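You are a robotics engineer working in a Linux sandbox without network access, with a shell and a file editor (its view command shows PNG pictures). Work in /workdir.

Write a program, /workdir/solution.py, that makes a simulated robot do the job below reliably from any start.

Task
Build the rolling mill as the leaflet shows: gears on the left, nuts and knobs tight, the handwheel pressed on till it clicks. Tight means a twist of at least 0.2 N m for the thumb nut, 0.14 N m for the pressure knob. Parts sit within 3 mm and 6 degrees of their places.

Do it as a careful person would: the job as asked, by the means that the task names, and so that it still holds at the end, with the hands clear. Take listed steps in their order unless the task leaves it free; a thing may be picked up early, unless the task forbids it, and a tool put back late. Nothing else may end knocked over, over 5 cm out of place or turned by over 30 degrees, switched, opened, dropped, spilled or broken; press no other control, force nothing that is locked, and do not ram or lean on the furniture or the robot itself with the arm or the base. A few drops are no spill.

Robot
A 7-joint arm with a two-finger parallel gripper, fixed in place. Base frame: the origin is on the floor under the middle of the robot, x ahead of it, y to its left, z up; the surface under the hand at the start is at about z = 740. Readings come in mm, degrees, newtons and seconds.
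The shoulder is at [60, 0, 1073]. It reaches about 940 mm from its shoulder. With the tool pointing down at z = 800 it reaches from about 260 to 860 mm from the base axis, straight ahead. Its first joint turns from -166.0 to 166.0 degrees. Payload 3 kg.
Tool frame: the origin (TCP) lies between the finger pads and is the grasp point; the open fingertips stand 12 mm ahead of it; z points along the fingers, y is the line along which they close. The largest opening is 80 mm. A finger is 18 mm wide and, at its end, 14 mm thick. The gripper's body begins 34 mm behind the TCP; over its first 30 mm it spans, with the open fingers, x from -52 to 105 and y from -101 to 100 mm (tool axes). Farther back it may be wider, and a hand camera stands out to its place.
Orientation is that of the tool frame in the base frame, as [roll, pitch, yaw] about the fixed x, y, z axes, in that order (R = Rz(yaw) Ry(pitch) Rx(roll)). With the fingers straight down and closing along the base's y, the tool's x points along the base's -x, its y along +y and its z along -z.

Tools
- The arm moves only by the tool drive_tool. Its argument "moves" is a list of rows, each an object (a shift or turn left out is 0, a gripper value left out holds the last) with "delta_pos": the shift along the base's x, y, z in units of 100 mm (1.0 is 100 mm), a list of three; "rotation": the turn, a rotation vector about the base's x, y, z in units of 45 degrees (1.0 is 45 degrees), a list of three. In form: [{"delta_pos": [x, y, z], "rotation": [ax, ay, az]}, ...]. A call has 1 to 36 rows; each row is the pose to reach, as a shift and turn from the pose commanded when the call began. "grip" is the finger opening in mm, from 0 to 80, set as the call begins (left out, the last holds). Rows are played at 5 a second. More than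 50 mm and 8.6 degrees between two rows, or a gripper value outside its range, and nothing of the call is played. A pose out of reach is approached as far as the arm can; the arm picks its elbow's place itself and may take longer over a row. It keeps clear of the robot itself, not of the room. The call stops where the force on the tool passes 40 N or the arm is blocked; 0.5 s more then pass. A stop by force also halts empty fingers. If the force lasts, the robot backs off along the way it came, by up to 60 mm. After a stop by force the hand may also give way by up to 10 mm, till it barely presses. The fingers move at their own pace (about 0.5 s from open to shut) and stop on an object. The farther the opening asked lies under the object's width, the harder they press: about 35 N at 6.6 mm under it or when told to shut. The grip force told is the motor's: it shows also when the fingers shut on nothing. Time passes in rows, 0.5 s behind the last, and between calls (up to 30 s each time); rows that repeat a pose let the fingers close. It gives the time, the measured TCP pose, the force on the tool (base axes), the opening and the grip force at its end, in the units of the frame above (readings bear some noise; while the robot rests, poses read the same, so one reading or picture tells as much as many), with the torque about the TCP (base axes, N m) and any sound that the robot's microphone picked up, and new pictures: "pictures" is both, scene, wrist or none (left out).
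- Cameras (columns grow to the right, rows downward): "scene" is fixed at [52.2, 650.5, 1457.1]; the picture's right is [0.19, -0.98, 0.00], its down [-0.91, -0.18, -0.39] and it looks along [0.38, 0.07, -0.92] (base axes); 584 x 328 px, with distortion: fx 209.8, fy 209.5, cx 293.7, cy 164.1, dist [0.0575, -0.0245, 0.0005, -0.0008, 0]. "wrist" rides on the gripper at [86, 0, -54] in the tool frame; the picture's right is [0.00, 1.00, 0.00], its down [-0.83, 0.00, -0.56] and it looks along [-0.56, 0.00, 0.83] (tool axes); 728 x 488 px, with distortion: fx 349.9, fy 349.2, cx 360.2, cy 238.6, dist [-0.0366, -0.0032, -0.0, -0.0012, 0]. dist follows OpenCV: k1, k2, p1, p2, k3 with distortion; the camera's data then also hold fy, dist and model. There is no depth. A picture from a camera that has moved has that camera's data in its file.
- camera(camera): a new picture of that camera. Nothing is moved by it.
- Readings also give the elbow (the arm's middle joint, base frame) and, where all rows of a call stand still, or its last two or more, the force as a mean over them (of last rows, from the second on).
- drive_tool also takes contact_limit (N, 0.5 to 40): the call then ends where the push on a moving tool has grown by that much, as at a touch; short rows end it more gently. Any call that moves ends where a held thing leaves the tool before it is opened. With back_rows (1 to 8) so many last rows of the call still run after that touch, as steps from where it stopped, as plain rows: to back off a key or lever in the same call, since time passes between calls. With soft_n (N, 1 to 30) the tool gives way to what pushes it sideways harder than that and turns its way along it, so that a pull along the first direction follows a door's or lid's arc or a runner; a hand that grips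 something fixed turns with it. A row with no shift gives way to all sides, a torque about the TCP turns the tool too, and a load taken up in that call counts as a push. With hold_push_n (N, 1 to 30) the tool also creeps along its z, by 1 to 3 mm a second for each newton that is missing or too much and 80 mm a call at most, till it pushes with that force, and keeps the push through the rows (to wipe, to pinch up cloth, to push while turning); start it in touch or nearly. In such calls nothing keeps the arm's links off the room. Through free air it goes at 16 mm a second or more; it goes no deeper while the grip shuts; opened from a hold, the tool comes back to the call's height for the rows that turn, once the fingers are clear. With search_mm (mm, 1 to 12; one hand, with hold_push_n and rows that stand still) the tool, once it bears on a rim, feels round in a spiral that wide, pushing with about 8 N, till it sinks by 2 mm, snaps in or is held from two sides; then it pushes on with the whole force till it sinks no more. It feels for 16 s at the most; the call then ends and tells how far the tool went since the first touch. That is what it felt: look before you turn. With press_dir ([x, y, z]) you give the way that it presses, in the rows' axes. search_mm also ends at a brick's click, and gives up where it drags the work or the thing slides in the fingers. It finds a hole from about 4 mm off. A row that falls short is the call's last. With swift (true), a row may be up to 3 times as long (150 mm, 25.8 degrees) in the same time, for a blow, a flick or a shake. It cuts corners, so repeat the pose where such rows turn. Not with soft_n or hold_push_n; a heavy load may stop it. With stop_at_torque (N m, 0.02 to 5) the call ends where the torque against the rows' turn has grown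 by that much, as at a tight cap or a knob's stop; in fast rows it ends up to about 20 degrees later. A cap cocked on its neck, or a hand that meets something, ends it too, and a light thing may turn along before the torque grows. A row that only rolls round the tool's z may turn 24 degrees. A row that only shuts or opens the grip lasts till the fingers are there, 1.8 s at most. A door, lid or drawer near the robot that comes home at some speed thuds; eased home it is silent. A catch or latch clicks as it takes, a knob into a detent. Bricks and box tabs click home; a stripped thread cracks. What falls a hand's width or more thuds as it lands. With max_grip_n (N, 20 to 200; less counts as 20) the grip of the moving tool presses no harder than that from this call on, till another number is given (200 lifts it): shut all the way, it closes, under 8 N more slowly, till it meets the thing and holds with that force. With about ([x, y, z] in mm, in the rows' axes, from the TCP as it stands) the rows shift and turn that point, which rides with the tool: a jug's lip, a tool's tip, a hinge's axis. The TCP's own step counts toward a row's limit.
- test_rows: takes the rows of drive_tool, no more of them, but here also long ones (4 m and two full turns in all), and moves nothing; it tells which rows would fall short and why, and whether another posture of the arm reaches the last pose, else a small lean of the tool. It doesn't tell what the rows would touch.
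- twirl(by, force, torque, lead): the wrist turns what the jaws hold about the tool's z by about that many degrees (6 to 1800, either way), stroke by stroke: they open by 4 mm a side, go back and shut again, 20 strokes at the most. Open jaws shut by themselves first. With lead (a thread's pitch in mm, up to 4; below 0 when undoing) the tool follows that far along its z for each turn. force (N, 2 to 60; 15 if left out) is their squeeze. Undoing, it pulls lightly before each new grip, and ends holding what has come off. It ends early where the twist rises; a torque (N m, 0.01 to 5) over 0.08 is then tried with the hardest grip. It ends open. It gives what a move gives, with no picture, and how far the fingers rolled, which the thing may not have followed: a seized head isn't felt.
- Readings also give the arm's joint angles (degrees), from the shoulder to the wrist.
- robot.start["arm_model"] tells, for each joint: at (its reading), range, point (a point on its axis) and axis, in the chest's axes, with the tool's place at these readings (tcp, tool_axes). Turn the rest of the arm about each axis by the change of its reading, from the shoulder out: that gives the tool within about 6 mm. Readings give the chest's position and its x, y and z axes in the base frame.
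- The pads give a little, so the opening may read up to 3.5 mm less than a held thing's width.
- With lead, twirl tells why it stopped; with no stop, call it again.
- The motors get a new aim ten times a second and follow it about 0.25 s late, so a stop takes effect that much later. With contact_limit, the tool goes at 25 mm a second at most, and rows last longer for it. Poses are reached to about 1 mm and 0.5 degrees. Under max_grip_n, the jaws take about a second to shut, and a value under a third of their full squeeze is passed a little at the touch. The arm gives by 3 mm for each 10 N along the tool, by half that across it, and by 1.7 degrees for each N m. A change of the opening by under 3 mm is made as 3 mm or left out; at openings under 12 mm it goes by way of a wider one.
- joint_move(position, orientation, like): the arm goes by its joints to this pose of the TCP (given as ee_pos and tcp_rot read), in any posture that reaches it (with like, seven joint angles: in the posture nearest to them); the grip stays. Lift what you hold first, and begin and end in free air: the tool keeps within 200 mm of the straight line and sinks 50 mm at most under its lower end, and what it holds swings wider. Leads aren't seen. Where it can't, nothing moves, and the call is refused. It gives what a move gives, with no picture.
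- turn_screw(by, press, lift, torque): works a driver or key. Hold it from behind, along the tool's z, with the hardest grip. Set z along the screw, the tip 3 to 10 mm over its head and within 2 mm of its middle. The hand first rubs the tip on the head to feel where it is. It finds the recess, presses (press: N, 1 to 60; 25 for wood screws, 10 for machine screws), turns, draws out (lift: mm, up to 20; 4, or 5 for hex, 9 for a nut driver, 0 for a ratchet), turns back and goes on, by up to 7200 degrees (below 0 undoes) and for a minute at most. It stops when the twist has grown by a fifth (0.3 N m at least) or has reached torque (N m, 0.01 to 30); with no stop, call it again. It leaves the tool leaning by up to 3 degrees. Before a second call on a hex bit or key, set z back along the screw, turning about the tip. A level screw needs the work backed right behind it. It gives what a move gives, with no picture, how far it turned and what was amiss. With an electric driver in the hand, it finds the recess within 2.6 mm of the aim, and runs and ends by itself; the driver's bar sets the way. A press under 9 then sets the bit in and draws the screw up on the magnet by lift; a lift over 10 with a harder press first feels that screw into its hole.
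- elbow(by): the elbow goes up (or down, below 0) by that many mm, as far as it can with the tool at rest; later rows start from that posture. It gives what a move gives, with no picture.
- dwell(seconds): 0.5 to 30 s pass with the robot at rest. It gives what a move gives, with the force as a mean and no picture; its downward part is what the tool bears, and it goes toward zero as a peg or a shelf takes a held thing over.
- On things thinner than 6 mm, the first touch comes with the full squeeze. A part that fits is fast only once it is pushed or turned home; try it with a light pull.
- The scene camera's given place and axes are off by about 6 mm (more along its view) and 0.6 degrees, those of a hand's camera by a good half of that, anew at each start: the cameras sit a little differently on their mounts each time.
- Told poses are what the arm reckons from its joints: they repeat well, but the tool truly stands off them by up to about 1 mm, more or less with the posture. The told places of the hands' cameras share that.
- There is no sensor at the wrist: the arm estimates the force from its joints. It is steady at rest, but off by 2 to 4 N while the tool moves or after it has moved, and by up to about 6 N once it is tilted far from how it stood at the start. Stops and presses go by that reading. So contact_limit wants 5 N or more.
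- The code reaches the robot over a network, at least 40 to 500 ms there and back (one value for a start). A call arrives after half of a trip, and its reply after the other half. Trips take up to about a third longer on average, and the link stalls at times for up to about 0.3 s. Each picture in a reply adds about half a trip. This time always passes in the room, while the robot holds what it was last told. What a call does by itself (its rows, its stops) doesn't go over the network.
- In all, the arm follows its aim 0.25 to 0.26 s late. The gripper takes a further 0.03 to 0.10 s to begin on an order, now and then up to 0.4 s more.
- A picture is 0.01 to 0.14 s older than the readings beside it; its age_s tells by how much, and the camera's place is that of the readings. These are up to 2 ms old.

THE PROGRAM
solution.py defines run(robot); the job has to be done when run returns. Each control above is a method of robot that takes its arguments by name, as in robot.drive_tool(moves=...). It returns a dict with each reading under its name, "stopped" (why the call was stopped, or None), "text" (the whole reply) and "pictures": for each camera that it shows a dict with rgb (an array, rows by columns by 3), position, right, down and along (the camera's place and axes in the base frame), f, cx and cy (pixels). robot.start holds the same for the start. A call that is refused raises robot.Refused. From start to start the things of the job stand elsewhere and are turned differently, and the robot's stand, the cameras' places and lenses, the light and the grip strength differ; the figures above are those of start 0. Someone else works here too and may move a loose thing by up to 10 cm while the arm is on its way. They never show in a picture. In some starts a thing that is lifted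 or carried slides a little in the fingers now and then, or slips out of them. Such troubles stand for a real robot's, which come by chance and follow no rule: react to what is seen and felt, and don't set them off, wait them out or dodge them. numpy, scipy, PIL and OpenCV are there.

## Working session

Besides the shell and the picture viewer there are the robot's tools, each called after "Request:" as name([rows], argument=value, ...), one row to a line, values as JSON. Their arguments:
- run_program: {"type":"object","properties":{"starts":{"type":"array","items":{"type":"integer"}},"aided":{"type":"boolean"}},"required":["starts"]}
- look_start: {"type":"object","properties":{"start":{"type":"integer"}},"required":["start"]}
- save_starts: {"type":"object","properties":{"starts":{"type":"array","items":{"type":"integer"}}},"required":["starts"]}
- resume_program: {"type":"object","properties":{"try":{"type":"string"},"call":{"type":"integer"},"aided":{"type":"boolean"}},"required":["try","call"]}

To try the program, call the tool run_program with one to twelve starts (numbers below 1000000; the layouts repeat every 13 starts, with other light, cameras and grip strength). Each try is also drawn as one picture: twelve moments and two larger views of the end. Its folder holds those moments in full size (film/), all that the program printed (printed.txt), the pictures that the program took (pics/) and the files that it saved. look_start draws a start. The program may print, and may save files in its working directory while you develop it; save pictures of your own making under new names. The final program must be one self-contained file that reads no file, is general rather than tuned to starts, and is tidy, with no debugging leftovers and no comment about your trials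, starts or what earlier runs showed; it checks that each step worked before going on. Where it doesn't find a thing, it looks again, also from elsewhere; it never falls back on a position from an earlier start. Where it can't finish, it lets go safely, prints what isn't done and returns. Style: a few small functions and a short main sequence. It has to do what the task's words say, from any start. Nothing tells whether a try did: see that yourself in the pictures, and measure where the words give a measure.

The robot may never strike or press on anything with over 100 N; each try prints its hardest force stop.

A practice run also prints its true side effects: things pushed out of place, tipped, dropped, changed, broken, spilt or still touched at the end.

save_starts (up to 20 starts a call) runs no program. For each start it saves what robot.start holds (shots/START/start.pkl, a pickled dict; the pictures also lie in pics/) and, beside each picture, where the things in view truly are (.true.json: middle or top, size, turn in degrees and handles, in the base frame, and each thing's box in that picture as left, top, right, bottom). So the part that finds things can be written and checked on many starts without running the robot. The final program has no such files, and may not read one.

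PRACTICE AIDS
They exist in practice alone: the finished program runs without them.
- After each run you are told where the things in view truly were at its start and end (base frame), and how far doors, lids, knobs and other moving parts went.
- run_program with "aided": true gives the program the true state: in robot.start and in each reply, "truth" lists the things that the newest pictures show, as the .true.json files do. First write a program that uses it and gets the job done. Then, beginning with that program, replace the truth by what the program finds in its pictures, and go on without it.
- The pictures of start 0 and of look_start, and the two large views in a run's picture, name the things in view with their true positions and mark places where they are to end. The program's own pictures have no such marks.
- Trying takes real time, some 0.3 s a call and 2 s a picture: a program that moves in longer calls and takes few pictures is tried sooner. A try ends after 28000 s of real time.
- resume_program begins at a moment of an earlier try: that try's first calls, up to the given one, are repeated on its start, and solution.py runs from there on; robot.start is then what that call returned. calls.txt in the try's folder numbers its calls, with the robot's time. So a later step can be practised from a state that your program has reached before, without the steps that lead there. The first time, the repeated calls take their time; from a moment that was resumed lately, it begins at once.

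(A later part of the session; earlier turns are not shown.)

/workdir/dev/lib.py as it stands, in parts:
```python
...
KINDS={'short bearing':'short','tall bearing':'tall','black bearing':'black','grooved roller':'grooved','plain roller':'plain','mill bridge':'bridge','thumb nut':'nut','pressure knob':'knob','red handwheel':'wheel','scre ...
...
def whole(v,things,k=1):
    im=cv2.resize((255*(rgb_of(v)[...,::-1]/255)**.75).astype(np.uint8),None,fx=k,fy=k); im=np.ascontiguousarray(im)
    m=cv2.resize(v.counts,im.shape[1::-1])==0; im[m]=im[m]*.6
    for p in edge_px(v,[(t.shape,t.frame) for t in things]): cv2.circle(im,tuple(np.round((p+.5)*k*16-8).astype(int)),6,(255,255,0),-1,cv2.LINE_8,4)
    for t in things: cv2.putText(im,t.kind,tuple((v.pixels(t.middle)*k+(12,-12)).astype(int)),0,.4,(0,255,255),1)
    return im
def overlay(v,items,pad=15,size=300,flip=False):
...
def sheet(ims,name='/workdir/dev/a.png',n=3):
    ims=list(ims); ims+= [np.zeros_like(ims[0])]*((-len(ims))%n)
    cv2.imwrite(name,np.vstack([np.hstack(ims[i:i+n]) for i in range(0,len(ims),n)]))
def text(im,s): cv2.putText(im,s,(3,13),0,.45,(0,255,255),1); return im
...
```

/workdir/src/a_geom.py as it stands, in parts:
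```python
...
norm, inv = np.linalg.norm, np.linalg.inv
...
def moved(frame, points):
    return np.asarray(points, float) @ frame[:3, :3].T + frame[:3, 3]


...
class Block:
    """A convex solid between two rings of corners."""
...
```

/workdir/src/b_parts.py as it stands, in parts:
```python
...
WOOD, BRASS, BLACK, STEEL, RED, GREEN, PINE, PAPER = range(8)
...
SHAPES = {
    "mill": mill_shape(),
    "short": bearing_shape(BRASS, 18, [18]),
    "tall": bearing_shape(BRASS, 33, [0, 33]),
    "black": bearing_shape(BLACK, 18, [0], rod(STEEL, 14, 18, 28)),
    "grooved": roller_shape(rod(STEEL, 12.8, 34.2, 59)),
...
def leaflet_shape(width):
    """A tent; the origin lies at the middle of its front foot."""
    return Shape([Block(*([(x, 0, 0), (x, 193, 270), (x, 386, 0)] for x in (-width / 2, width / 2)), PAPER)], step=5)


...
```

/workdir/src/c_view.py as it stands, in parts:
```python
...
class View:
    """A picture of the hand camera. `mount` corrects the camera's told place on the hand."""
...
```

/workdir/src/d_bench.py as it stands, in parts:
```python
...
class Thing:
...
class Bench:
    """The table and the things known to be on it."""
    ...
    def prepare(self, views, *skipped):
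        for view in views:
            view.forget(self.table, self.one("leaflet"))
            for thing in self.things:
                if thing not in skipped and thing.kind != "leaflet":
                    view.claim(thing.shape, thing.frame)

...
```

Request:
run_program(starts=[25,28], aided=true)

```text
start 25: the program ran to its end; ended at 443 s after 268 calls; force stops 3, the hardest at 50 N; side effects: none; picture: runs/026_start25/film.png
truly, at the start (base frame, mm): short bearing middle [647.0, 270.0, 749.0], turned 158.0 degrees; tall bearing middle [691.0, 187.0, 756.0], turned 56.0 degrees; black bearing middle [559.0, 369.0, 754.0], turned -90.0 degrees; short bearing middle [349.0, -161.0, 749.0], turned 108.0 degrees; tall bearing middle [350.0, -46.0, 756.0], turned -64.0 degrees; black bearing middle [707.0, 99.0, 754.0], turned -64.0 degrees; grooved roller middle [411.0, 376.0, 764.0], turned 1.0 degrees; plain roller middle [485.0, 369.0, 764.0], turned -176.0 degrees; mill bridge middle [609.0, 5.0, 756.0], turned -89.0 degrees; thumb nut middle [387.0, 134.0, 747.0], turned 126.0 degrees; pressure knob middle [520.0, -234.0, 752.0], turned -102.0 degrees; thumb nut middle [328.0, 163.0, 747.0], turned 57.0 degrees; pressure knob middle [714.0, -129.0, 752.0], turned 69.0 degrees; red handwheel middle [453.0, -39.0, 758.0], turned -89.0 degrees; roller rest middle [448.0, 373.0, 746.0], turned -86.0 degrees
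truly, at the end (base frame, mm): short bearing middle [530.0, 118.0, 775.0], turned -90.0 degrees; tall bearing middle [530.0, 118.0, 801.0], turned -90.0 degrees; black bearing middle [559.0, 369.0, 754.0], turned -90.0 degrees; short bearing middle [530.0, 212.0, 779.0], turned 90.0 degrees; tall bearing middle [350.0, -46.0, 756.0], turned -64.0 degrees; black bearing middle [707.0, 99.0, 754.0], turned -64.0 degrees; grooved roller middle [530.0, 171.0, 786.0], turned 20.0 degrees; plain roller middle [485.0, 369.0, 764.0], turned -177.0 degrees; mill bridge middle [609.0, 5.0, 756.0], turned -89.0 degrees; thumb nut middle [387.0, 134.0, 747.0], turned 126.0 degrees; pressure knob middle [520.0, -234.0, 752.0], turned -102.0 degrees; thumb nut middle [328.0, 163.0, 747.0], turned 57.0 degrees; pressure knob middle [714.0, -129.0, 752.0], turned 69.0 degrees; red handwheel middle [453.0, -39.0, 758.0], turned -89.0 degrees
Trying again: no free way leads there.
Trying again: no free way leads there.
Trying again: it found no way there; nothing moved.
Trying again: it found no way there; nothing moved.
Trying again: it found no way there; nothing moved.
Trying again: it found no way there; nothing moved.
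Trying again: it found no way there; nothing moved.
Trying again: it found no way there; nothing moved.
Trying again: it found no way there; nothing moved.
Trying again: it found no way there; nothing moved.
Stopped: the tall bearing could not be mounted. Not mounted: tall bearing, plain roller, black bearing, black bearing, bridge, thumb nut, thumb nut, pressure knob, pressure knob, handwheel.
calls 268 pics 40 cpu 41 t 443

start 28: the program ran to its end; ended at 1962 s after 1086 calls; force stops 5, the hardest at 61 N; side effects: none; picture: runs/026_start28/film.png
truly, at the start (base frame, mm): short bearing middle [194.0, 453.0, 749.0], turned -64.0 degrees; tall bearing middle [78.0, 657.0, 756.0], turned 87.0 degrees; black bearing middle [-29.0, 723.0, 754.0], turned -103.0 degrees; short bearing middle [135.0, 487.0, 749.0], turned -24.0 degrees; tall bearing middle [256.0, 276.0, 756.0], turned -129.0 degrees; black bearing middle [403.0, 269.0, 754.0], turned 143.0 degrees; grooved roller middle [151.0, 702.0, 764.0], turned 54.0 degrees; plain roller middle [200.0, 758.0, 764.0], turned -123.0 degrees; mill bridge middle [445.0, 501.0, 756.0], turned 94.0 degrees; thumb nut middle [79.0, 524.0, 747.0], turned -63.0 degrees; pressure knob middle [462.0, 355.0, 770.0], turned -47.0 degrees; thumb nut middle [295.0, 408.0, 747.0], turned -38.0 degrees; pressure knob middle [509.0, 291.0, 752.0], turned -116.0 degrees; red handwheel middle [346.0, 338.0, 758.0], turned -144.0 degrees; screw holder middle [488.0, 379.0, 748.0], turned -47.0 degrees
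truly, at the end (base frame, mm): short bearing middle [291.0, 529.0, 775.0], turned -45.0 degrees; tall bearing middle [291.0, 529.0, 801.0], turned -45.0 degrees; black bearing middle [224.0, 596.0, 831.0], turned 135.0 degrees; short bearing middle [224.0, 596.0, 775.0], turned -45.0 degrees; tall bearing middle [224.0, 596.0, 801.0], turned 135.0 degrees; grooved roller middle [254.0, 567.0, 784.0], turned 45.0 degrees; plain roller middle [263.0, 558.0, 817.0], turned 45.0 degrees; mill bridge middle [258.0, 563.0, 862.0], turned 135.0 degrees; thumb nut middle [18.0, 576.0, 747.0], turned -92.0 degrees; pressure knob middle [462.0, 355.0, 770.0], turned -47.0 degrees; thumb nut middle [627.0, 366.0, 747.0], turned -46.0 degrees; pressure knob middle [509.0, 291.0, 752.0], turned -116.0 degrees; red handwheel middle [346.0, 338.0, 758.0], turned -144.0 degrees; roller rest middle [176.0, 732.0, 746.0], turned -33.0 degrees
Trying again: the short bearing stays 3 mm above its seat.
Trying again: the short bearing stays 8 mm above its seat.
Trying again: the short bearing stays 3 mm above its seat.
Trying again: the short bearing stays 3 mm above its seat.
Trying again: the force on the tool passed its limit at 47 N (the readings are from after the stop); the commanded pose is now the measured one.
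Trying again: the thumb nut did not go into its place.
Trying again: the thumb nut slipped out of the fingers.
Trying again: the thumb nut is not on its thread.
Trying again: the fingers met something on their way to the thumb nut.
Trying again: the thumb nut could not be set down handily.
Trying again: the thumb nut could not be set down handily.
Trying again: the thumb nut slipped out of the fingers.
Trying again: the thumb nut slipped out of the fingers.
Stopped: the thumb nut could not be mounted. Not mounted: thumb nut, thumb nut, pressure knob, pressure knob, handwheel.
calls 1086 pics 153 cpu 115 t 1961
```

```bash
cd /workdir; grep -v '^ *\. ' runs/026_start25/log.txt | cut -c1-170 | head -90
```

```text
> find_mill 
< find_mill [532.5 167.2 740. ] cpu1.1
> true_camera 
< true_camera [530.3 164.1 740. ] -90.14 mount [ 0.4  1.4 -9. ] [-0.15, 0.16, 0.12] cpu1.8
> survey 
< survey missing [] cpu16.5
> mount short [47.5  0.  26. ] STEP 0 at call 37
 > locate short
  > review short[-105.1  116.8    9. ] r0 err[1.1 0.3 0. ] tilt 0/0
  < review short[-104.9  116.8    9. ] r0 err[1.3 0.3 0. ] tilt 0/0 cpu0.7
  > update 
  < update missing [] cpu0.1
 < locate short[-104.9  116.8    9. ] r0 err[1.3 0.3 0. ] tilt 0/0 cpu1.6
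 > take w25 open 45 skew 0 cost 0
 < take tcp in part [-0.  -0.5 13.3] pivot 0.1 err[ 1.4  0.7 30.3] tilt 0/0 cpu0.9
 > insert 
  > check_hold 
  < check_hold tcp in part [ 0.  -2.3 16. ] pivot 0.5 err[ 0.3  1.1 -1.2] tilt 0/0 p0.97 e0.71 mill refit [-0.4  0. ] 0.0 cpu0.1
 < insert True left [-0.5  1.  43.6] cpu0.5
 > push_home 
  > feel_top 
  < feel_top high 1.4 cpu0.2
 < push_home  cpu0.2
< mount  cpu3.3
> mount short [-47.5  -0.   26. ] STEP 1 at call 80
 > locate short
  > review short[ 325.7 -180.5    9. ] r0 err[0.2 0.  0. ] tilt 0/0
  < review short[ 325.4 -180.8    9. ] r0 err[-0.  -0.3 -0. ] tilt 0/0 cpu0.7
  > update 
  < update missing [] cpu0.1
 < locate short[ 325.4 -180.8    9. ] r0 err[-0.  -0.3 -0. ] tilt 0/0 cpu1.5
 > take w25 open 45 skew 0 cost 0
 < take tcp in part [-0.  -0.1 13.8] pivot 0.0 err[-0.3 -0.1 29.7] tilt 0/0 cpu0.3
 > insert 
 ! insert no free way leads there
 > recover 
  > set_down 
  < set_down  cpu0.3
 < recover  cpu0.4
 > locate short
  > review short[ 400. -100.    9.] r0 err[-0.3 -1.7  0. ] tilt 0/0
  < review short[400.2 -98.7   9. ] r0 err[-0.1 -0.5  0. ] tilt 0/0 cpu0.7
  > update 
  < update missing [] cpu0.1
 < locate short[400.2 -98.7   9. ] r0 err[-0.1 -0.5  0. ] tilt 0/0 cpu1.6
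 > take w25 open 45 skew 0 cost 0
 < take tcp in part [ 0.   0.4 13.9] pivot 0.1 err[-0.1  0.3 29.9] tilt 0/0 cpu0.3
 > insert 
 ! insert no free way leads there
 > recover 
  > set_down 
  < set_down  cpu0.2
 < recover  cpu0.3
 > locate short
  > review short[ 400. -100.    9.] r0 err[-0.3 -1.7  0. ] tilt 0/0
  < review short[400.6 -98.2   9. ] r0 err[0.3 0.1 0. ] tilt 0/0 cpu0.7
  > update 
  < update missing [] cpu0.1
 < locate short[400.6 -98.2   9. ] r0 err[0.3 0.1 0. ] tilt 0/0 cpu1.4
 > take w25 open 45 skew 0 cost 0
 < take tcp in part [ 0.   0.1 13.2] pivot 0.0 err[-0.4 -0.9 29.6] tilt 0/0 cpu0.7
 > insert 
  > check_hold 
  < check_hold tcp in part [ 0.  -0.8 14. ] pivot 0.5 err[ 1.1  1.3 -1.6] tilt 1/0 p0.95 e0.70 mill refit [0. 0.] 0.1 cpu0.1
 < insert True left [ 0.   0.9 35.3] cpu0.4
 > push_home 
  > feel_top 
  < feel_top high -2.2 cpu0.3
 < push_home  cpu0.3
< mount  cpu7.3
> mount grooved [ 0.  0. 44.] STEP 2 at call 167
 > locate grooved
  > review grooved[-212.2 -120.    22.6] r0 err[-0.5 -0.2 -1.4] tilt 6/90
  < review grooved[-211.7 -119.6   22.6] r0 err[-0.   0.2 -1.4] tilt 6/90 cpu1.0
  > update 
  < update missing [] cpu0.1
 < locate grooved[-211.7 -119.6   22.6] r0 err[-0.   0.2 -1.4] tilt 6/90 cpu3.1
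 > take w31.8 open 51.8 skew 0 cost 6
 < take tcp in part [ 0.  -0.   2.1] pivot 0.0 err[-0.5  0.3 28.6] tilt 2/90 cpu0.8
 > insert 
  > check_hold 
  < check_hold tcp in part [-1.3 -0.   0.2] pivot 0.4 err[0.8 0.2 0.7] tilt 0/90 p0.88 e0.50 mill refit [ 0.1 -0. ] 0.2 cpu0.2
 < insert True left [0.3 0.1 2.7] cpu0.4
< mount  cpu4.3
> mount tall [47.5  0.  44. ] STEP 3 at call 205
 > locate tall
  > review tall[-22.4 160.5  16.5] r0 err[ 0.9 -0.1  0.5] tilt 0/0
  < review tall[-22.9 160.5  16.5] r0 err[ 0.5 -0.2  0.5] tilt 0/0 cpu0.7
  > update 
  < update missing [] cpu0.1
```

```bash
cd /workdir; awk '/STEP 1 /,/STEP 3 /' runs/026_start25/log.txt | grep -v 'pic\|update\|review' | cut -c1-150 | tail -62
```

```text
 . 156 271s d3 {'grip': 34.0} [-47.4   0.   75.3] t1 F [ 1.  -0.4  0.5] g 34.0 q7 25  
 . 157 273s d3  [-47.2  -1.  103.5] t1 F [-0.9 -0.1 -1.6] g 34.0 q7 25  
 > push_home 
  > feel_top 
   . 158 274s d3 {'grip': 40.0} [-47.2  -1.  103.5] t1 F [-0.9  0.  -1.6] g 40.0 q7 25  
   . 159 276s d5  [-46.8  -1.9 199.8] t1 F [-0.2 -0.5 -0.2] g 40.0 q7 24  
   . 160 278s j0  [-49.6 -27.2 200.6] t45 F [-0.5 -1.4 -2.5] g 40.0 q7 -34  
   . 161 279s d5  [-49.5 -26.8 101.7] t45 F [ 1.2 -1.6 -0.5] g 40.0 q7 -29  
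   . 162 280s d2  [-49.4 -26.7 103.1] t45 F [ 1.1 -1.2 -0.8] g 40.0 q7 -29  
   . 163 281s d2  [-49.8 -27.1 102.9] t45 F [-0.6 -2.2 -1. ] g 40.0 q7 -28  
   . 164 287s d27 {'contact_limit': 32.0} [-50.3 -26.6  55.9] t45 F [-1.2 -4.5 12.9] g 39.6 q7 -25  
   . 165 289s d4 {'contact_limit': 18.1} [-50.6 -26.5  54.5] t45 F [-3.7 -6.2 21.3] g 39.2 q7 -24  
   . 166 290s d3 {'contact_limit': 9.7} [-50.8 -26.8  53.7] t45 F [-4.5 -6.9 26.8] g 39.2 q7 -24  
   . 167 291s d3 {'contact_limit': 5.0} [-51.  -26.9  53.4] t46 F [-2.9 -3.9  2.2] g 39.6 q7 -23  stopped in row 3: the force on the tool changed by a
  < feel_top high -2.2 cpu0.3
 < push_home  cpu0.3
< mount  cpu7.3
> mount grooved [ 0.  0. 44.] STEP 2 at call 167
 > locate grooved
  . 168 292s d3 {'grip': 80.0} [-51.3 -40.   53.3] t46 F [ 0.1 -3.2  0.9] g 66.0 q7 -22  stopped in row 1: the force on the tool passed its limit at 5
  . 169 294s d5  [-51.  -40.3 168.9] t46 F [ 0.1 -2.4 -1. ] g 65.6 q7 -29  
  . 170 296s j0  [-184.9 -119.1  170.1] t2 F [ 0.1 -2.5  0. ] g 65.6 q7 -45  
  . 171 297s d2  [-184.7 -119.   143.5] t2 F [-0.4 -0.9  0.7] g 65.6 q7 -44  
  . 173 299s d2  [-184.7 -119.   170.1] t2 F [ 1.  -0.4 -1.2] g 65.6 q7 -44  
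  . 174 302s j0  [-190.5 -153.5   92.7] t12 F [ 0.5 -2.3  0.1] g 65.6 q7 -117  
  . 175 304s j0  [-240.1 -121.1  170.8] t2 F [-0.4 -0.7 -0.5] g 65.6 q7 -190  
  . 176 305s d2  [-239.1 -120.5  142.3] t2 F [ 0.3 -0.1 -0.2] g 65.6 q7 -189  
  . 177 306s d2  [-240.1 -121.   143.7] t2 F [ 0.4 -0.4  0.2] g 65.6 q7 -188  
  . 178 307s d2  [-238.9 -121.7  143.5] t2 F [ 0.9 -0.8 -0.2] g 65.6 q7 -188  
 < locate grooved[-211.7 -119.6   22.6] r0 err[-0.   0.2 -1.4] tilt 6/90 cpu3.1
 > take w31.8 open 51.8 skew 0 cost 6
  . 180 310s d3 {'grip': 51.8} [-238.9 -121.7  143.4] t2 F [ 0.8 -0.9 -0.2] g 51.6 q7 -188  
  . 181 313s j0  [-200.3 -157.2   69.3] t11 F [-0.6 -1.2 -0.4] g 51.6 q7 -119  
  . 182 316s j0  [-204.8 -118.8  140.5] t2 F [-0.1 -2.2 -0.4] g 51.6 q7 -50  
  . 183 317s d4  [-205.9 -118.5   69. ] t2 F [ 0.1 -0.9 -0.3] g 51.6 q7 -50  
  . 184 318s d2  [-205.7 -119.7   69.7] t2 F [ 0.2 -0.7 -0.5] g 51.6 q7 -50  
  . 185 319s d2  [-205.  -118.7   69.6] t1 F [ 0.1 -1.2  0.3] g 51.6 q7 -49  
  . 187 320s d2  [-205.2 -118.5   59.8] t2 F [ 0.8 -1.5 -0.4] g 51.6 q7 -49  
  . 188 321s d2  [-205.4 -118.7   59.8] t2 F [ 0.7 -1.  -0.5] g 51.6 q7 -50  
  . 189 323s d10 {'contact_limit': 9.0} [-205.4 -118.7   24.6] t2 F [ 0.4 -0.5  0.1] g 51.6 q7 -50  
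  . 190 325s d3 {'grip': 0.0} [-205.4 -118.8   24.7] t2 F [-0.3 -1.2  0.4] g 31.6 q7 -50  
  . 191 326s d5  [-205.7 -118.8   54.7] t2 F [ 0.2 -1.1 -5.8] g 31.6 q7 -49  
 < take tcp in part [ 0.  -0.   2.1] pivot 0.0 err[-0.5  0.3 28.6] tilt 2/90 cpu0.8
 > insert 
  . 192 328s d6  [-205.2 -119.   199.8] t2 F [ 1.1 -1.  -5.5] g 31.6 q7 -50  
  . 193 330s j0  [  1.    0.6 199.8] t0 F [-0.3 -0.3 -4.8] g 31.6 q7 -71  
  . 194 331s d3  [ -0.5  -0.6 150.2] t0 F [ 0.4 -1.7 -4.6] g 31.6 q7 -71  
  . 195 332s d2  [ -0.5  -0.6 150.1] t0 F [ 0.4 -1.7 -4.6] g 31.6 q7 -71  
  . 196 333s d2  [  0.1   0.9 149.9] t0 F [-0.4 -0.8 -5.8] g 31.6 q7 -71  
  > check_hold 
  < check_hold tcp in part [-1.3 -0.   0.2] pivot 0.4 err[0.8 0.2 0.7] tilt 0/90 p0.88 e0.50 mill refit [ 0.1 -0. ] 0.2 cpu0.2
  . 198 334s d3  [ -0.5   0.1 135.5] t1 F [-0.8 -0.5 -5.3] g 31.6 q7 -71  
  . 199 335s d2  [ -1.5  -0.4 135.2] t1 F [ 0.1 -0.5 -5.5] g 31.6 q7 -71  
  . 200 336s d2  [ -1.5  -0.2 135. ] t0 F [ 0.9 -1.2 -4.6] g 31.6 q7 -71  
  . 201 344s d35 {'contact_limit': 18.0} [-1.2  0.3 67.4] t0 F [ 0.  -1.6 -5.2] g 31.6 q7 -71  
  . 202 347s d14 {'contact_limit': 18.0} [-0.9 -0.2 47.5] t1 F [-4.2 -3.9  8.8] g 31.6 q7 -72  
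  . 203 348s d5 {'contact_limit': 5.0} [-0.9  0.1 46.9] t1 F [ 0.  -1.1 -2.1] g 31.6 q7 -71  stopped in row 2: the force on the tool changed by as muc
 < insert True left [0.3 0.1 2.7] cpu0.4
 . 204 349s d3 {'grip': 40.6} [-0.9  0.1 47. ] t1 F [ 0.  -0.6  0.3] g 40.4 q7 -71  
 . 205 350s d3  [-1.2  0.1 77.3] t1 F [ 0.  -0.8  0.1] g 40.4 q7 -71  
< mount  cpu4.3
> mount tall [47.5  0.  44. ] STEP 3 at call 205
```

```bash
cd /workdir; awk '/STEP 3 /,0' runs/026_start25/log.txt | grep -v 'pic\|update\|review' | cut -c1-150 | sed -n '18,75p'; cat > dev/tr.py <<'E'
# tr.py RUN KIND : how the truth of a kind changes from look to look (mill frame)
exec(open('dev/lib.py').read())
d=glob.glob(f'runs/{sys.argv[1]}*')[0]; D=pickle.load(open(d+'/trace.pkl','rb')); last=set()
M=[fr for k,fr,*_ in D['snaps'][0]['things'] if k=='mill'][0]
for L in D['looks']:
    for t in L['truth'] or []:
        if KINDS[t['name']] in sys.argv[2:]:
            key=(t['name'],tuple(t['centre']),t['tilt'])
            if key not in last: print(L['n'],L['call'],KINDS[t['name']],moved(inv(M),t['centre']).round(),t['yaw'],t['tilt']); last.add(key)
E
python3 dev/tr.py 026_start25 short
```

```text
 > insert 
  . 221 379s d6  [-22.4 160.3 200.4] t0 F [ 1.2 -0.6 -2.3] g 25.0 q7 -128  
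  . 222 383s j0  [ 47.2   0.1 200. ] t0 F [ 0.7 -0.7 -2.4] g 25.0 q7 14  
  . 223 384s d3  [ 47.8   0.1 147.8] t0 F [ 0.4 -1.1 -1.2] g 25.0 q7 13  
  > check_hold 
  < check_hold tcp in part [-0.  -2.  27.5] pivot 0.2 err[ 0.7  1.3 -1.2] tilt 0/0 p0.96 e0.52 mill refit [-0.4  0.4] -0.0 cpu0.1
  . 225 386s d3  [ 47.1  -2.4 136.5] t0 F [ 0.5 -0.7 -3.1] g 25.0 q7 13  
  . 226 387s d2  [ 48.2  -2.  135.8] t0 F [ 0.3  0.5 -2.2] g 25.0 q7 14  
  . 227 388s d2  [ 47.2  -1.5 136.7] t0 F [ 0.9 -0.4 -2.4] g 25.0 q7 13  
  . 228 394s d32 {'contact_limit': 33.0} [47.3 -0.3 86.2] t0 F [-0.1  0.   1.1] g 25.0 q7 14  stopped in row 31: the force on the tool passed its limi
  . 229 396s d7 {'contact_limit': 29.5} [47.3 -0.3 86.1] t1 F [-9.1 -2.3 27.5] g 25.0 q7 14  
  . 230 398s d3  [47.3 -0.3 86.1] t1 F [-2.6 -0.8  7.6] g 25.0 q7 14  
 < insert True left [-0.4  2.  14.6] cpu0.4
 . 231 400s d3 {'grip': 34.0} [47.3 -0.4 86.1] t1 F [ 0.7 -0.1  0.7] g 34.0 q7 14  
 . 232 401s d3  [ 47.4  -0.4 111.7] t0 F [ 0.9 -0.5  0.3] g 34.0 q7 14  
 > push_home 
  > feel_top 
   . 233 402s d3 {'grip': 0.0} [ 47.4  -0.4 111.7] t0 F [ 0.7 -0.6  0.3] g 0.0 q7 14  
   . 234 404s d3  [ 47.5  -0.7 170.7] t0 F [ 0.8 -0.4 -0.4] g 0.0 q7 14  
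   . 235 404s j0  [ 47.1   0.2 170.4] t0 F [ 1.6 -0.4 -0.2] g 0.0 q7 14  
   . 236 405s d3  [ 48.1   0.4 111.4] t0 F [ 0.2 -1.4  0.4] g 0.0 q7 14  
   . 237 406s d2  [ 47.    0.1 111.5] t0 F [ 0.  -1.3 -0.1] g 0.0 q7 14  
   . 238 407s d2  [ 47.6  -1.  111.5] t0 F [ 0.2 -1.3  0.2] g 0.0 q7 14  
   . 239 411s d15 {'contact_limit': 33.0} [47.3 -0.3 93.2] t0 F [-6.1 -3.1 19.1] g 0.0 q7 14  
   . 240 413s d6 {'contact_limit': 14.1} [47.2 -0.3 88.4] t0 F [-7.2 -3.  27. ] g 0.0 q7 14  
   . 241 414s d3 {'contact_limit': 6.2} [47.2  0.3 88.8] t0 F [-1.9 -2.   3.3] g 0.0 q7 14  stopped in row 3: the force on the tool changed by as much
  < feel_top high -0.1 cpu0.1
 < push_home  cpu0.1
< mount  cpu2.2
> mount tall [-47.5  -0.   44. ] STEP 4 at call 241
 > locate tall
  . 242 415s d3 {'grip': 80.0} [47.2  0.3 87.9] t0 F [ 0.2 -0.6 -0.2] g 79.6 q7 14  
  . 243 418s d3  [ 47.    0.2 140.5] t0 F [ 0.8 -1.1 -0.4] g 79.6 q7 14  
  . 244 419s j0  [230.2 -74.4 220.8] t11 F [ 0.   0.1 -0.1] g 79.6 q7 -18  
  . 245 419s j0  [230.2 -74.4 220.8] t11 F [ 0.   0.1 -0.1] g 79.6 q7 -18  
 ! locate it found no way there; nothing moved
 > recover 
  . 246 421s d4  [229.9 -74.1 260.8] t11 F [ 1.1 -1.5 -0.1] g 79.6 q7 -19  
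 < recover  cpu0.0
 > locate tall
  . 247 422s d3 {'grip': 80.0} [229.9 -74.1 260.6] t11 F [ 1.2 -1.5 -0.3] g 79.6 q7 -19  
  . 248 422s j0  [229.9 -74.1 260.6] t11 F [ 1.2 -1.5 -0.3] g 79.6 q7 -19  
 ! locate it found no way there; nothing moved
 > recover 
  . 249 424s d4  [230.  -73.9 300.6] t11 F [ 0.1 -1.3  0.1] g 79.6 q7 -20  
 < recover  cpu0.0
 > locate tall
  . 250 425s d3 {'grip': 80.0} [230.  -73.9 300.5] t11 F [ 0.1 -1.4  0.1] g 79.6 q7 -20  
  . 251 425s j0  [230.  -73.9 300.5] t11 F [ 0.1 -1.4  0.1] g 79.6 q7 -20  
 ! locate it found no way there; nothing moved
 > recover 
  . 252 427s d4  [229.9 -74.1 340.3] t11 F [ 0.3 -1.3 -0.6] g 79.6 q7 -22  
 < recover  cpu0.0
 > locate tall
  . 253 428s d3 {'grip': 80.0} [229.8 -74.  340.2] t11 F [ 0.3 -1.5 -0.7] g 79.6 q7 -22  
  . 254 428s j0  [229.8 -74.  340.2] t11 F [ 0.3 -1.5 -0.7] g 79.6 q7 -22  
 ! locate it found no way there; nothing moved
 > recover 
1 3 short [-106.  116.    9.] 158.0 0
1 3 short [ 325. -180.    9.] 108.0 0
22 63 short [ 47.   1. 129.] -90.0 0
23 87 short [46. -0. 36.] -90.0 3
26 106 short [400. -98.   9.] -90.0 0
32 149 short [-49.  -0. 131.] 90.0 0
33 172 short [-48.  -0.  40.] 90.0 4
37 209 short [-48.  -0.  39.] 90.0 2
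```

```bash
cd /workdir; grep -v '^ *\. \|update\|> review\|> check\|> feel\|> locate\|< review\|> insert\|< mount\|push_home\|set_down\|recover' runs/026_start28/log.txt | cut -c1-150 | head -100
```

```text
> find_mill 
< find_mill [263.2 563.4 740. ] cpu1.7
> true_camera 
< true_camera [258.1 562.7 740. ] -44.97 mount [-0.5  1.1 -0.6] [-0.04, -0.21, -0.5] cpu4.3
> survey 
< survey missing [] cpu15.1
> mount short [47.5  0.  26. ] STEP 0 at call 48
 < locate short[  32.3 -122.3    9. ] r0 err[0.1 0.7 0. ] tilt 0/0 cpu1.6
 > take w25 open 45 skew 0 cost 0
 < take tcp in part [-0.  -0.3 14.8] pivot 0.1 err[ 0.1  0.2 29.7] tilt 0/0 cpu0.2
  < check_hold tcp in part [ 0.  -0.9 15.1] pivot 0.2 err[ 0.   1.  -0.3] tilt 0/0 p0.97 e0.56 mill refit [-0.3 -0. ] 0.1 cpu0.1
 < insert True left [ 0.2  0.7 31.8] cpu0.3
  < feel_top high 2.6 cpu0.2
  < feel_top high 1.8 cpu0.1
> mount short [-47.5  -0.   26. ] STEP 1 at call 90
 < locate short[ -34.  -139.5    9. ] r0 err[-0.5  1.1  0. ] tilt 0/0 cpu1.9
 > take w25 open 45 skew 0 cost 0
 < take tcp in part [ 0.   0.1 13.5] pivot 0.1 err[-0.   0.7 30. ] tilt 0/0 cpu0.3
  < check_hold tcp in part [ 0.   0.2 14.4] pivot 0.1 err[ 0.2  0.5 -0.5] tilt 0/0 p0.94 e0.40 mill refit [ 0.1 -0.3] 0.0 cpu0.1
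 < insert True left [ 0.1  0.5 34.3] cpu0.3
  < feel_top high 7.7 cpu0.2
  < feel_top high 3.4 cpu0.1
  < feel_top high 3.4 cpu0.1
  < feel_top high 1.8 cpu0.1
> mount grooved [ 0.  0. 44.] STEP 2 at call 158
 < locate grooved[-175.1   22.9   23.8] r0 err[-0.9  0.1 -0.2] tilt 0/90 cpu3.1
 > take w31.8 open 51.8 skew 0 cost 0
 < take tcp in part [-0.4  0.   0.9] pivot 0.1 err[-0.7  0.1 28.8] tilt 0/90 cpu1.1
  < check_hold tcp in part [-0.8 -0.   6.4] pivot 1.1 err[-1.1  0.5 -3.9] tilt 1/89 p0.59 e0.35 mill refit [-0.2 -0.2] -0.1 cpu0.2
 < insert True left [-0.3 -0.4 -2.8] cpu0.5
> mount tall [47.5  0.  44. ] STEP 3 at call 194
 < locate tall[-193.8  -60.    16.5] r0 err[0.2 0.6 0.5] tilt 0/0 cpu3.1
 > take w25 open 45 skew 0 cost 0
 < take tcp in part [-0.  -0.  25.6] pivot 0.0 err[ 0.5  0.5 30.7] tilt 0/0 cpu0.2
  < check_hold tcp in part [ 0.  -0.3 25.7] pivot 0.1 err[ 0.5  0.6 -0.5] tilt 0/0 p0.95 e0.38 mill refit [-0.5 -0. ] 0.0 cpu0.1
 < insert True left [0.1 0.3 4.8] cpu0.4
  < feel_top high 0.9 cpu0.1
> mount tall [-47.5  -0.   44. ] STEP 4 at call 232
 < locate tall[ 200.7 -205.    16.5] r0 err[-0.4 -0.7  0.5] tilt 0/0 cpu1.4
 > take w25 open 45 skew 0 cost 0
 < take tcp in part [ 0.   0.2 25.7] pivot 0.1 err[-0.5 -0.2 30.7] tilt 0/0 cpu0.2
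  < check_hold tcp in part [ 0.  -0.1 26.6] pivot 0.1 err[ 0.4  1.  -0.9] tilt 0/0 p0.97 e0.52 mill refit [ 0.3 -0.1] 0.0 cpu0.1
 < insert True left [0.2 0.7 4.5] cpu0.5
  < feel_top high 0.3 cpu0.1
> mount plain [ 0.  0. 77.] STEP 5 at call 271
 < locate plain[-179.    98.6   23.8] r0 err[-0.6  0.8 -0.2] tilt 0/90 cpu1.7
 > take w31.8 open 51.8 skew 0 cost 0
 < take tcp in part [-0.3  0.   1.1] pivot 0.1 err[-1.3  1.  28.8] tilt 0/90 cpu0.2
  < check_hold tcp in part [ 0.1 -0.   2. ] pivot 2.1 err[-1.5  0.1 -1.8] tilt 2/90 p0.93 e0.37 mill refit [ 0.3 -0.3] -0.0 cpu0.2
 < insert True left [-0.  -0.1 -0.8] cpu0.5
> mount black [47.5  0.  77.5] STEP 6 at call 299
 < locate black[ 310.  -105.3   14. ] r0 err[-0.1  0.1  0. ] tilt 0/0 cpu1.8
 > take w25 open 45 skew 0 cost 0
 < take tcp in part [-0.  -0.1 14.1] pivot 0.1 err[-0.9  0.3 29.8] tilt 0/0 cpu0.2
  < check_hold tcp in part [ 0.  -1.3 15.7] pivot 0.8 err[ 0.6  1.7 -1.2] tilt 0/0 p0.31 e0.44 mill refit [-0.3 -0.3] 0.0 cpu0.1
 < insert True left [ 0.   1.4 13.5] cpu0.4
  < feel_top high 0.5 cpu0.1
> mount black [-47.5  -0.   77.5] STEP 7 at call 338
 < locate black[-317.2  -89.1   14. ] r0 err[-0.8  0.4  0. ] tilt 0/0 cpu1.7
 > take w25 open 45 skew 0 cost 0
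 < take tcp in part [ 0.   0.1 13.3] pivot 0.1 err[-0.1  0.3 29.8] tilt 0/0 cpu0.2
  < check_hold tcp in part [-0.  -1.  13.8] pivot 0.1 err[ 0.5  0.6 -1. ] tilt 0/0 p0.41 e0.32 mill refit [0.2 0. ] 0.0 cpu0.1
 < insert True left [ 0.1  0.9 15.2] cpu0.4
  < feel_top high 0.2 cpu0.1
> mount bridge [  0.   0. 106.] STEP 8 at call 381
 < locate bridge[174.9  89.1  15.8] r0 err[-0.9  0.7 -0.2] tilt 0/0 cpu1.4
 > take w13.8 open 33.8 skew 0 cost 0
 < take tcp in part [-0.4  0.  26.5] pivot 0.1 err[-1.7  0.8 29.3] tilt 0/0 cpu0.8
 ! insert the force on the tool passed its limit at 47 N (the readings are from after the stop); the commanded pose is now the measured one
 < locate bridge[178.5 120.8  15.8] r0 err[-0.2 -0.1 -0.2] tilt 0/0 cpu1.1
 > take w13.8 open 33.8 skew 0 cost 0
 < take tcp in part [ 0.1 -0.  26.2] pivot 0.2 err[-0.8 -0.  29.9] tilt 0/0 cpu0.2
  < check_hold tcp in part [ 0.5  0.  26.7] pivot 0.3 err[ 0.5 -0.2 -0.3] tilt 0/0 p0.95 e0.63 mill refit [ 0.6 -0.2] 0.1 cpu0.1
 < insert True left [-0.6  0.3 -0.8] cpu0.7
> mount nut [ 47.5  26.5 117.5] STEP 9 at call 441
 < locate nut[135.7 -83.2   7.5] r0 err[0.2 0.2 0.5] tilt 0/0 cpu1.5
 > take w25.3 open 45.3 skew 0 cost 0
 < take tcp in part [-0.   0.  14.5] pivot 0.1 err[-0.1  0.4 30.3] tilt 0/0 cpu0.4
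  < check_hold tcp in part [ 5.8 -0.  18.3] pivot 0.1 err[ 0.8 -4.4 -4.2] tilt 0/0 p0.85 e0.53 mill refit [-0.2  0.1] 0.1 cpu0.1
 < insert False left [ 6.5 -4.3 29.3] cpu0.5
  < check_hold tcp in part [ 5.9 -0.  18.7] pivot 1.3 err[ 0.7 -4.7 -3.8] tilt 1/1 p0.87 e0.54 mill refit [-0.4  0. ] 0.1 cpu0.1
 < insert False left [ 7.  -6.4 30.2] cpu0.6
  < check_hold tcp in part [ 5.8 -0.  18.9] pivot 2.0 err[ 1.  -4.8 -4.3] tilt 1/0 p0.87 e0.51 mill refit [-0.   0.2] 0.0 cpu0.1
 < insert False left [ 6.4 -6.1 30.4] cpu0.6
 < locate nut[ -98.4 -153.3    7.5] r0 err[0.9 0.7 0.5] tilt 0/0 cpu1.9
 > take w25.3 open 45.3 skew 0 cost 0
 < take tcp in part [ 0.5 -0.  13.7] pivot 0.0 err[ 1.1  1.4 30.4] tilt 0/0 cpu0.2
 ! insert the thumb nut slipped out of the fingers
 < locate nut[-42.3 -96.8   7.5] r2  cpu3.8
 > plan_move 
 < plan_move to [-100. -180.   15.]  cpu0.6
 > take w25.3 open 45.3 skew 0 cost 18
 < take tcp in part [-0.4  0.   0.1] pivot 179.8  cpu0.2
 < locate nut[185.4 121.1   7.5] r0 err[0.3 0.9 0.5] tilt 0/0 cpu1.5
 > take w25.3 open 45.3 skew 0 cost 0
 < take tcp in part [-0.5  0.  13.9] pivot 0.1 err[ 1.2  1.2 31.1] tilt 0/0 cpu0.2
  < check_hold tcp in part [ 4. -0. 17.] pivot 0.6 err[ 0.9 -3.5 -3.6] tilt 1/0 p0.87 e0.50 mill refit [0.1 0.4] 0.1 cpu0.1
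 < insert False left [ 3.7 -3.9 30.2] cpu0.7
  < check_hold tcp in part [ 4.7  0.  17.9] pivot 4.8 err[ 1.3 -5.  -3.6] tilt 5/5 p0.86 e0.53 mill refit [-0.3  0.1] 0.1 cpu0.1
 < insert False left [ 6.5 -5.6 29.8] cpu0.6
```

```bash
cd /workdir; awk '/STEP 0 /,/STEP 2 /' runs/026_start28/log.txt | grep  'contact_limit\|feel_top h\|STEP\|insert T' | cut -c1-130; python3 dev/tr.py 026_start28 short; awk '/STEP 8 /,/STEP 9 /' runs/026_start28/log.txt | grep -A7 '> insert' | head -9 | cut -c1-150;  awk '/STEP 9 /,0' runs/026_start28/log.txt | grep -A14 '> insert' | head -15 | cut -c1-150
```

```text
> mount short [47.5  0.  26. ] STEP 0 at call 48
  . 58 111s d10 {'contact_limit': 9.0} [  31.9 -123.    14.7] t0 F [-0.1 -0.8  1.4] g 44.8 q7 48  
  . 69 130s d25 {'contact_limit': 33.0} [47.3 -0.1 86.2] t0 F [-2.9 -7.  21.3] g 25.1 q7 23  
  . 70 132s d7 {'contact_limit': 12.6} [47.6 -0.3 72.9] t0 F [-2.9 -3.  14.9] g 25.1 q7 22  
 < insert True left [ 0.2  0.7 31.8] cpu0.3
   . 79 150s d25 {'contact_limit': 32.0} [ 49.8 -26.6  58.4] t45 F [-5.2 -4.5 18.9] g 39.1 q7 35  
   . 80 152s d5 {'contact_limit': 15.2} [ 49.9 -26.1  58. ] t46 F [-2.2 -2.9  5.2] g 39.5 q7 33  stopped in row 5: the force on th
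  < feel_top high 2.6 cpu0.2
   . 88 165s d11 {'contact_limit': 32.0} [ 50.  -26.4  57.9] t45 F [-3.2 -9.1 20.5] g 38.8 q7 36  
   . 89 166s d5 {'contact_limit': 16.8} [ 49.8 -26.6  57.2] t45 F [ -4.3 -11.3  34.4] g 38.8 q7 34  
  < feel_top high 1.8 cpu0.1
> mount short [-47.5  -0.   26. ] STEP 1 at call 90
  . 108 198s d10 {'contact_limit': 9.0} [ -34.3 -139.6   14.4] t0 F [-1.1 -0.9  1.8] g 45.2 q7 17  
  . 109 199s d2 {'contact_limit': 9.2} [ -34.3 -139.6   13.5] t0 F [-1.1 -1.   2.5] g 45.2 q7 17  
  . 119 217s d25 {'contact_limit': 33.0} [-47.6   0.8  86.9] t0 F [-0.8 -7.4 22.6] g 25.1 q7 30  
  . 120 219s d7 {'contact_limit': 12.6} [-47.3   0.6  74.8] t0 F [ 0.  -8.  23.6] g 25.1 q7 30  
 < insert True left [ 0.1  0.5 34.3] cpu0.3
   . 128 237s d27 {'contact_limit': 32.0} [-50.2 -26.2  63. ] t45 F [-4.2 -9.2 31.7] g 39.1 q7 -30  
  < feel_top high 7.7 cpu0.2
   . 136 250s d13 {'contact_limit': 32.0} [-50.  -26.4  62.4] t45 F [ -3.9 -10.2  28.3] g 38.8 q7 -30  
   . 137 252s d7 {'contact_limit': 5.7} [-49.8 -26.2  58.7] t45 F [-3.7 -1.3  7.3] g 39.5 q7 -30  stopped in row 4: the force on t
   . 138 253s d5 {'contact_limit': 26.7} [-50.5 -26.   58.2] t45 F [-3.9 -6.5 26.4] g 39.1 q7 -30  
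   . 139 255s d5 {'contact_limit': 7.6} [-50.7 -26.1  58.6] t45 F [-3.9 -3.7  7.7] g 39.5 q7 -30  stopped in row 4: the force on t
  < feel_top high 3.4 cpu0.1
   . 147 267s d11 {'contact_limit': 32.0} [-50.  -26.5  57.8] t45 F [-4.2 -7.4 21. ] g 39.5 q7 -30  
   . 148 268s d5 {'contact_limit': 15.1} [-50.7 -25.2  58.3] t45 F [-4.2 -2.2  6.8] g 39.5 q7 -29  stopped in row 5: the force on 
  < feel_top high 3.4 cpu0.1
   . 156 281s d11 {'contact_limit': 32.0} [-50.1 -26.5  57.9] t45 F [-5.  -3.9 20.3] g 39.1 q7 -31  
   . 157 282s d4 {'contact_limit': 14.0} [-50.6 -26.5  57.8] t46 F [-5.1 -4.4 10.5] g 39.1 q7 -30  stopped in row 4: the force on 
  < feel_top high 1.8 cpu0.1
> mount grooved [ 0.  0. 44.] STEP 2 at call 158
1 3 short [  32. -123.    9.] -64.0 0
1 3 short [ -34. -141.    9.] -24.0 0
22 66 short [ 48.   0. 130.] -45.0 0
23 98 short [47. -1. 36.] -45.0 1
26 117 short [-48.  -1. 130.] -44.0 0
27 164 short [-48.  -1.  36.] -45.0 3
31 200 short [-48.  -1.  36.] -45.0 2
35 239 short [47. -1. 35.] -45.0 1
39 275 short [-48.  -1.  35.] -45.0 2
 > insert 
  . 403 718s d6  [174.7  89.  200.6] t0 F [ 0.   0.2 -1.3] g 14.1 q7 -199  
  . 404 721s j0  [ 91.3  29.7 157.9] t2 F [ 0.6 -7.5 -0.4] g 14.1 q7 -129  the force on the tool passed its limit at 47 N (the readings are from 
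 ! insert the force on the tool passed its limit at 47 N (the readings are from after the stop); the commanded pose is now the measured one
 > recover 
  . 405 723s d4  [ 89.8  31.2 197.8] t2 F [-2.9 -0.5 -1.5] g 14.1 q7 -131  
  > set_down 
   . 406 725s j0  [179.6 120.3 139.8] t0 F [-4.3  0.1 -1.8] g 14.1 q7 -82  
--
 > insert 
  . 463 823s d6  [135.1 -82.8 170.3] t0 F [ 1.3 -0.7  1.5] g 24.7 q7 -160  
  . 464 825s j0  [ 47.6  26.7 169.8] t0 F [-0.1 -2.  -1. ] g 24.7 q7 -174  
  . 465 826s d2  [ 47.6  25.9 164.8] t0 F [-0.1  1.2  1.7] g 24.7 q7 -173  
  . 466 827s d2  [ 47.3  26.5 165. ] t0 F [-0.4  0.4  1.6] g 24.7 q7 -173  
  . 467 828s d2  [ 47.2  26.7 163.7] t0 F [-1.2  0.6  1.5] g 24.7 q7 -173  
  . 468 pic 61
  > check_hold 
  < check_hold tcp in part [ 5.8 -0.  18.3] pivot 0.1 err[ 0.8 -4.4 -4.2] tilt 0/0 p0.85 e0.53 mill refit [-0.2  0.1] 0.1 cpu0.1
  . 469 830s d3  [ 46.7  32.3 155.5] t0 F [-0.8  1.   0.7] g 24.7 q7 -173  
  . 470 831s d2  [ 45.7  31.6 155.5] t0 F [-1.2  1.1 -0.1] g 24.7 q7 -173  
  . 471 832s d2  [ 45.2  31.9 155.3] t0 F [-1.3 -0.4 -0.7] g 24.7 q7 -173  
  . 472 834s d13 {'contact_limit': 7.0} [ 45.   32.4 146.6] t0 F [2.5 0.4 1.2] g 24.7 q7 -172  stopped in row 7: the force on the tool changed by as m
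  . 473 835s d8 {'contact_limit': 5.1} [ 45.2  32.  146.5] t0 F [2.8 0.1 1.9] g 24.7 q7 -172  stopped in row 3: the force on the tool changed by as mu
  . 474 839s d16 {'stop_at_torque': 0.3} [ 42.   24.9 146. ] t1 F [-1.  -0.4  0. ] g 24.7 q7 75  
```

```bash
cd /workdir; cat >> dev/lib.py <<'E'

def load_look(d,n,D=None):
    """view, bench, look record of picture n of a run"""
    D=D or pickle.load(open(d+'/trace.pkl','rb')); L=[x for x in D['looks'] if x['n']==n][0]
    f=sorted(glob.glob(d+'/pics/*_wrist.png'))[n]; rgb=cv2.imread(f)[...,::-1]
    v=View(dict(L['cam'],rgb=rgb),L['mount'],L['tool'],L['gap']); v.rgb=rgb
    b=Bench(); b.table=None if L['table'] is None else Block(L['table'],L['table']+(0,0,2000),WOOD)
    b.things=[Thing(k,fr,SHAPES[k] if k!='leaflet' else leaflet_shape(2*h[0]),lo) for k,fr,lo,h in L['things']]
    return v,b,L
def rundir(r): return glob.glob(f'/workdir/runs/{r}*')[0]
E
cat > dev/lk.py <<'E'
# lk.py RUN n,n,n [size] : the held part (or the whole picture) with the model as believed before the look
exec(open('dev/lib.py').read())
d=rundir(sys.argv[1]); D=pickle.load(open(d+'/trace.pkl','rb')); ims=[]
for n in map(int,sys.argv[2].split(',')):
    v,b,L=load_look(d,n,D)
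    if L['held'] and len(sys.argv)>3: ims.append(text(overlay(v,[(SHAPES[L['held'][0]],L['tool']@L['held'][1])],40,int(sys.argv[3]),True),str(n)))
    else: b.prepare([v]); ims.append(text(whole(v,[t for t in b.things if t.kind!='leaflet'],.75),str(n)))
sheet(ims,n=min(len(ims),4 if len(sys.argv)>3 else 3))
E
grep -B1 '> check_hold' runs/026_start28/log.txt | grep pic | awk '{print $4}' | tr '\n' ' '; python3 dev/lk.py 026_start28 $(grep -B1 '> check_hold' runs/026_start28/log.txt | grep pic | awk '{print $4}' | sed -n '1p;3p;4p;6p;7p;9p;10p;13p' | paste -sd,) 380
```

```text
22 26 30 34 38 42 46 50 57 61 62 63 76 77 78 
```

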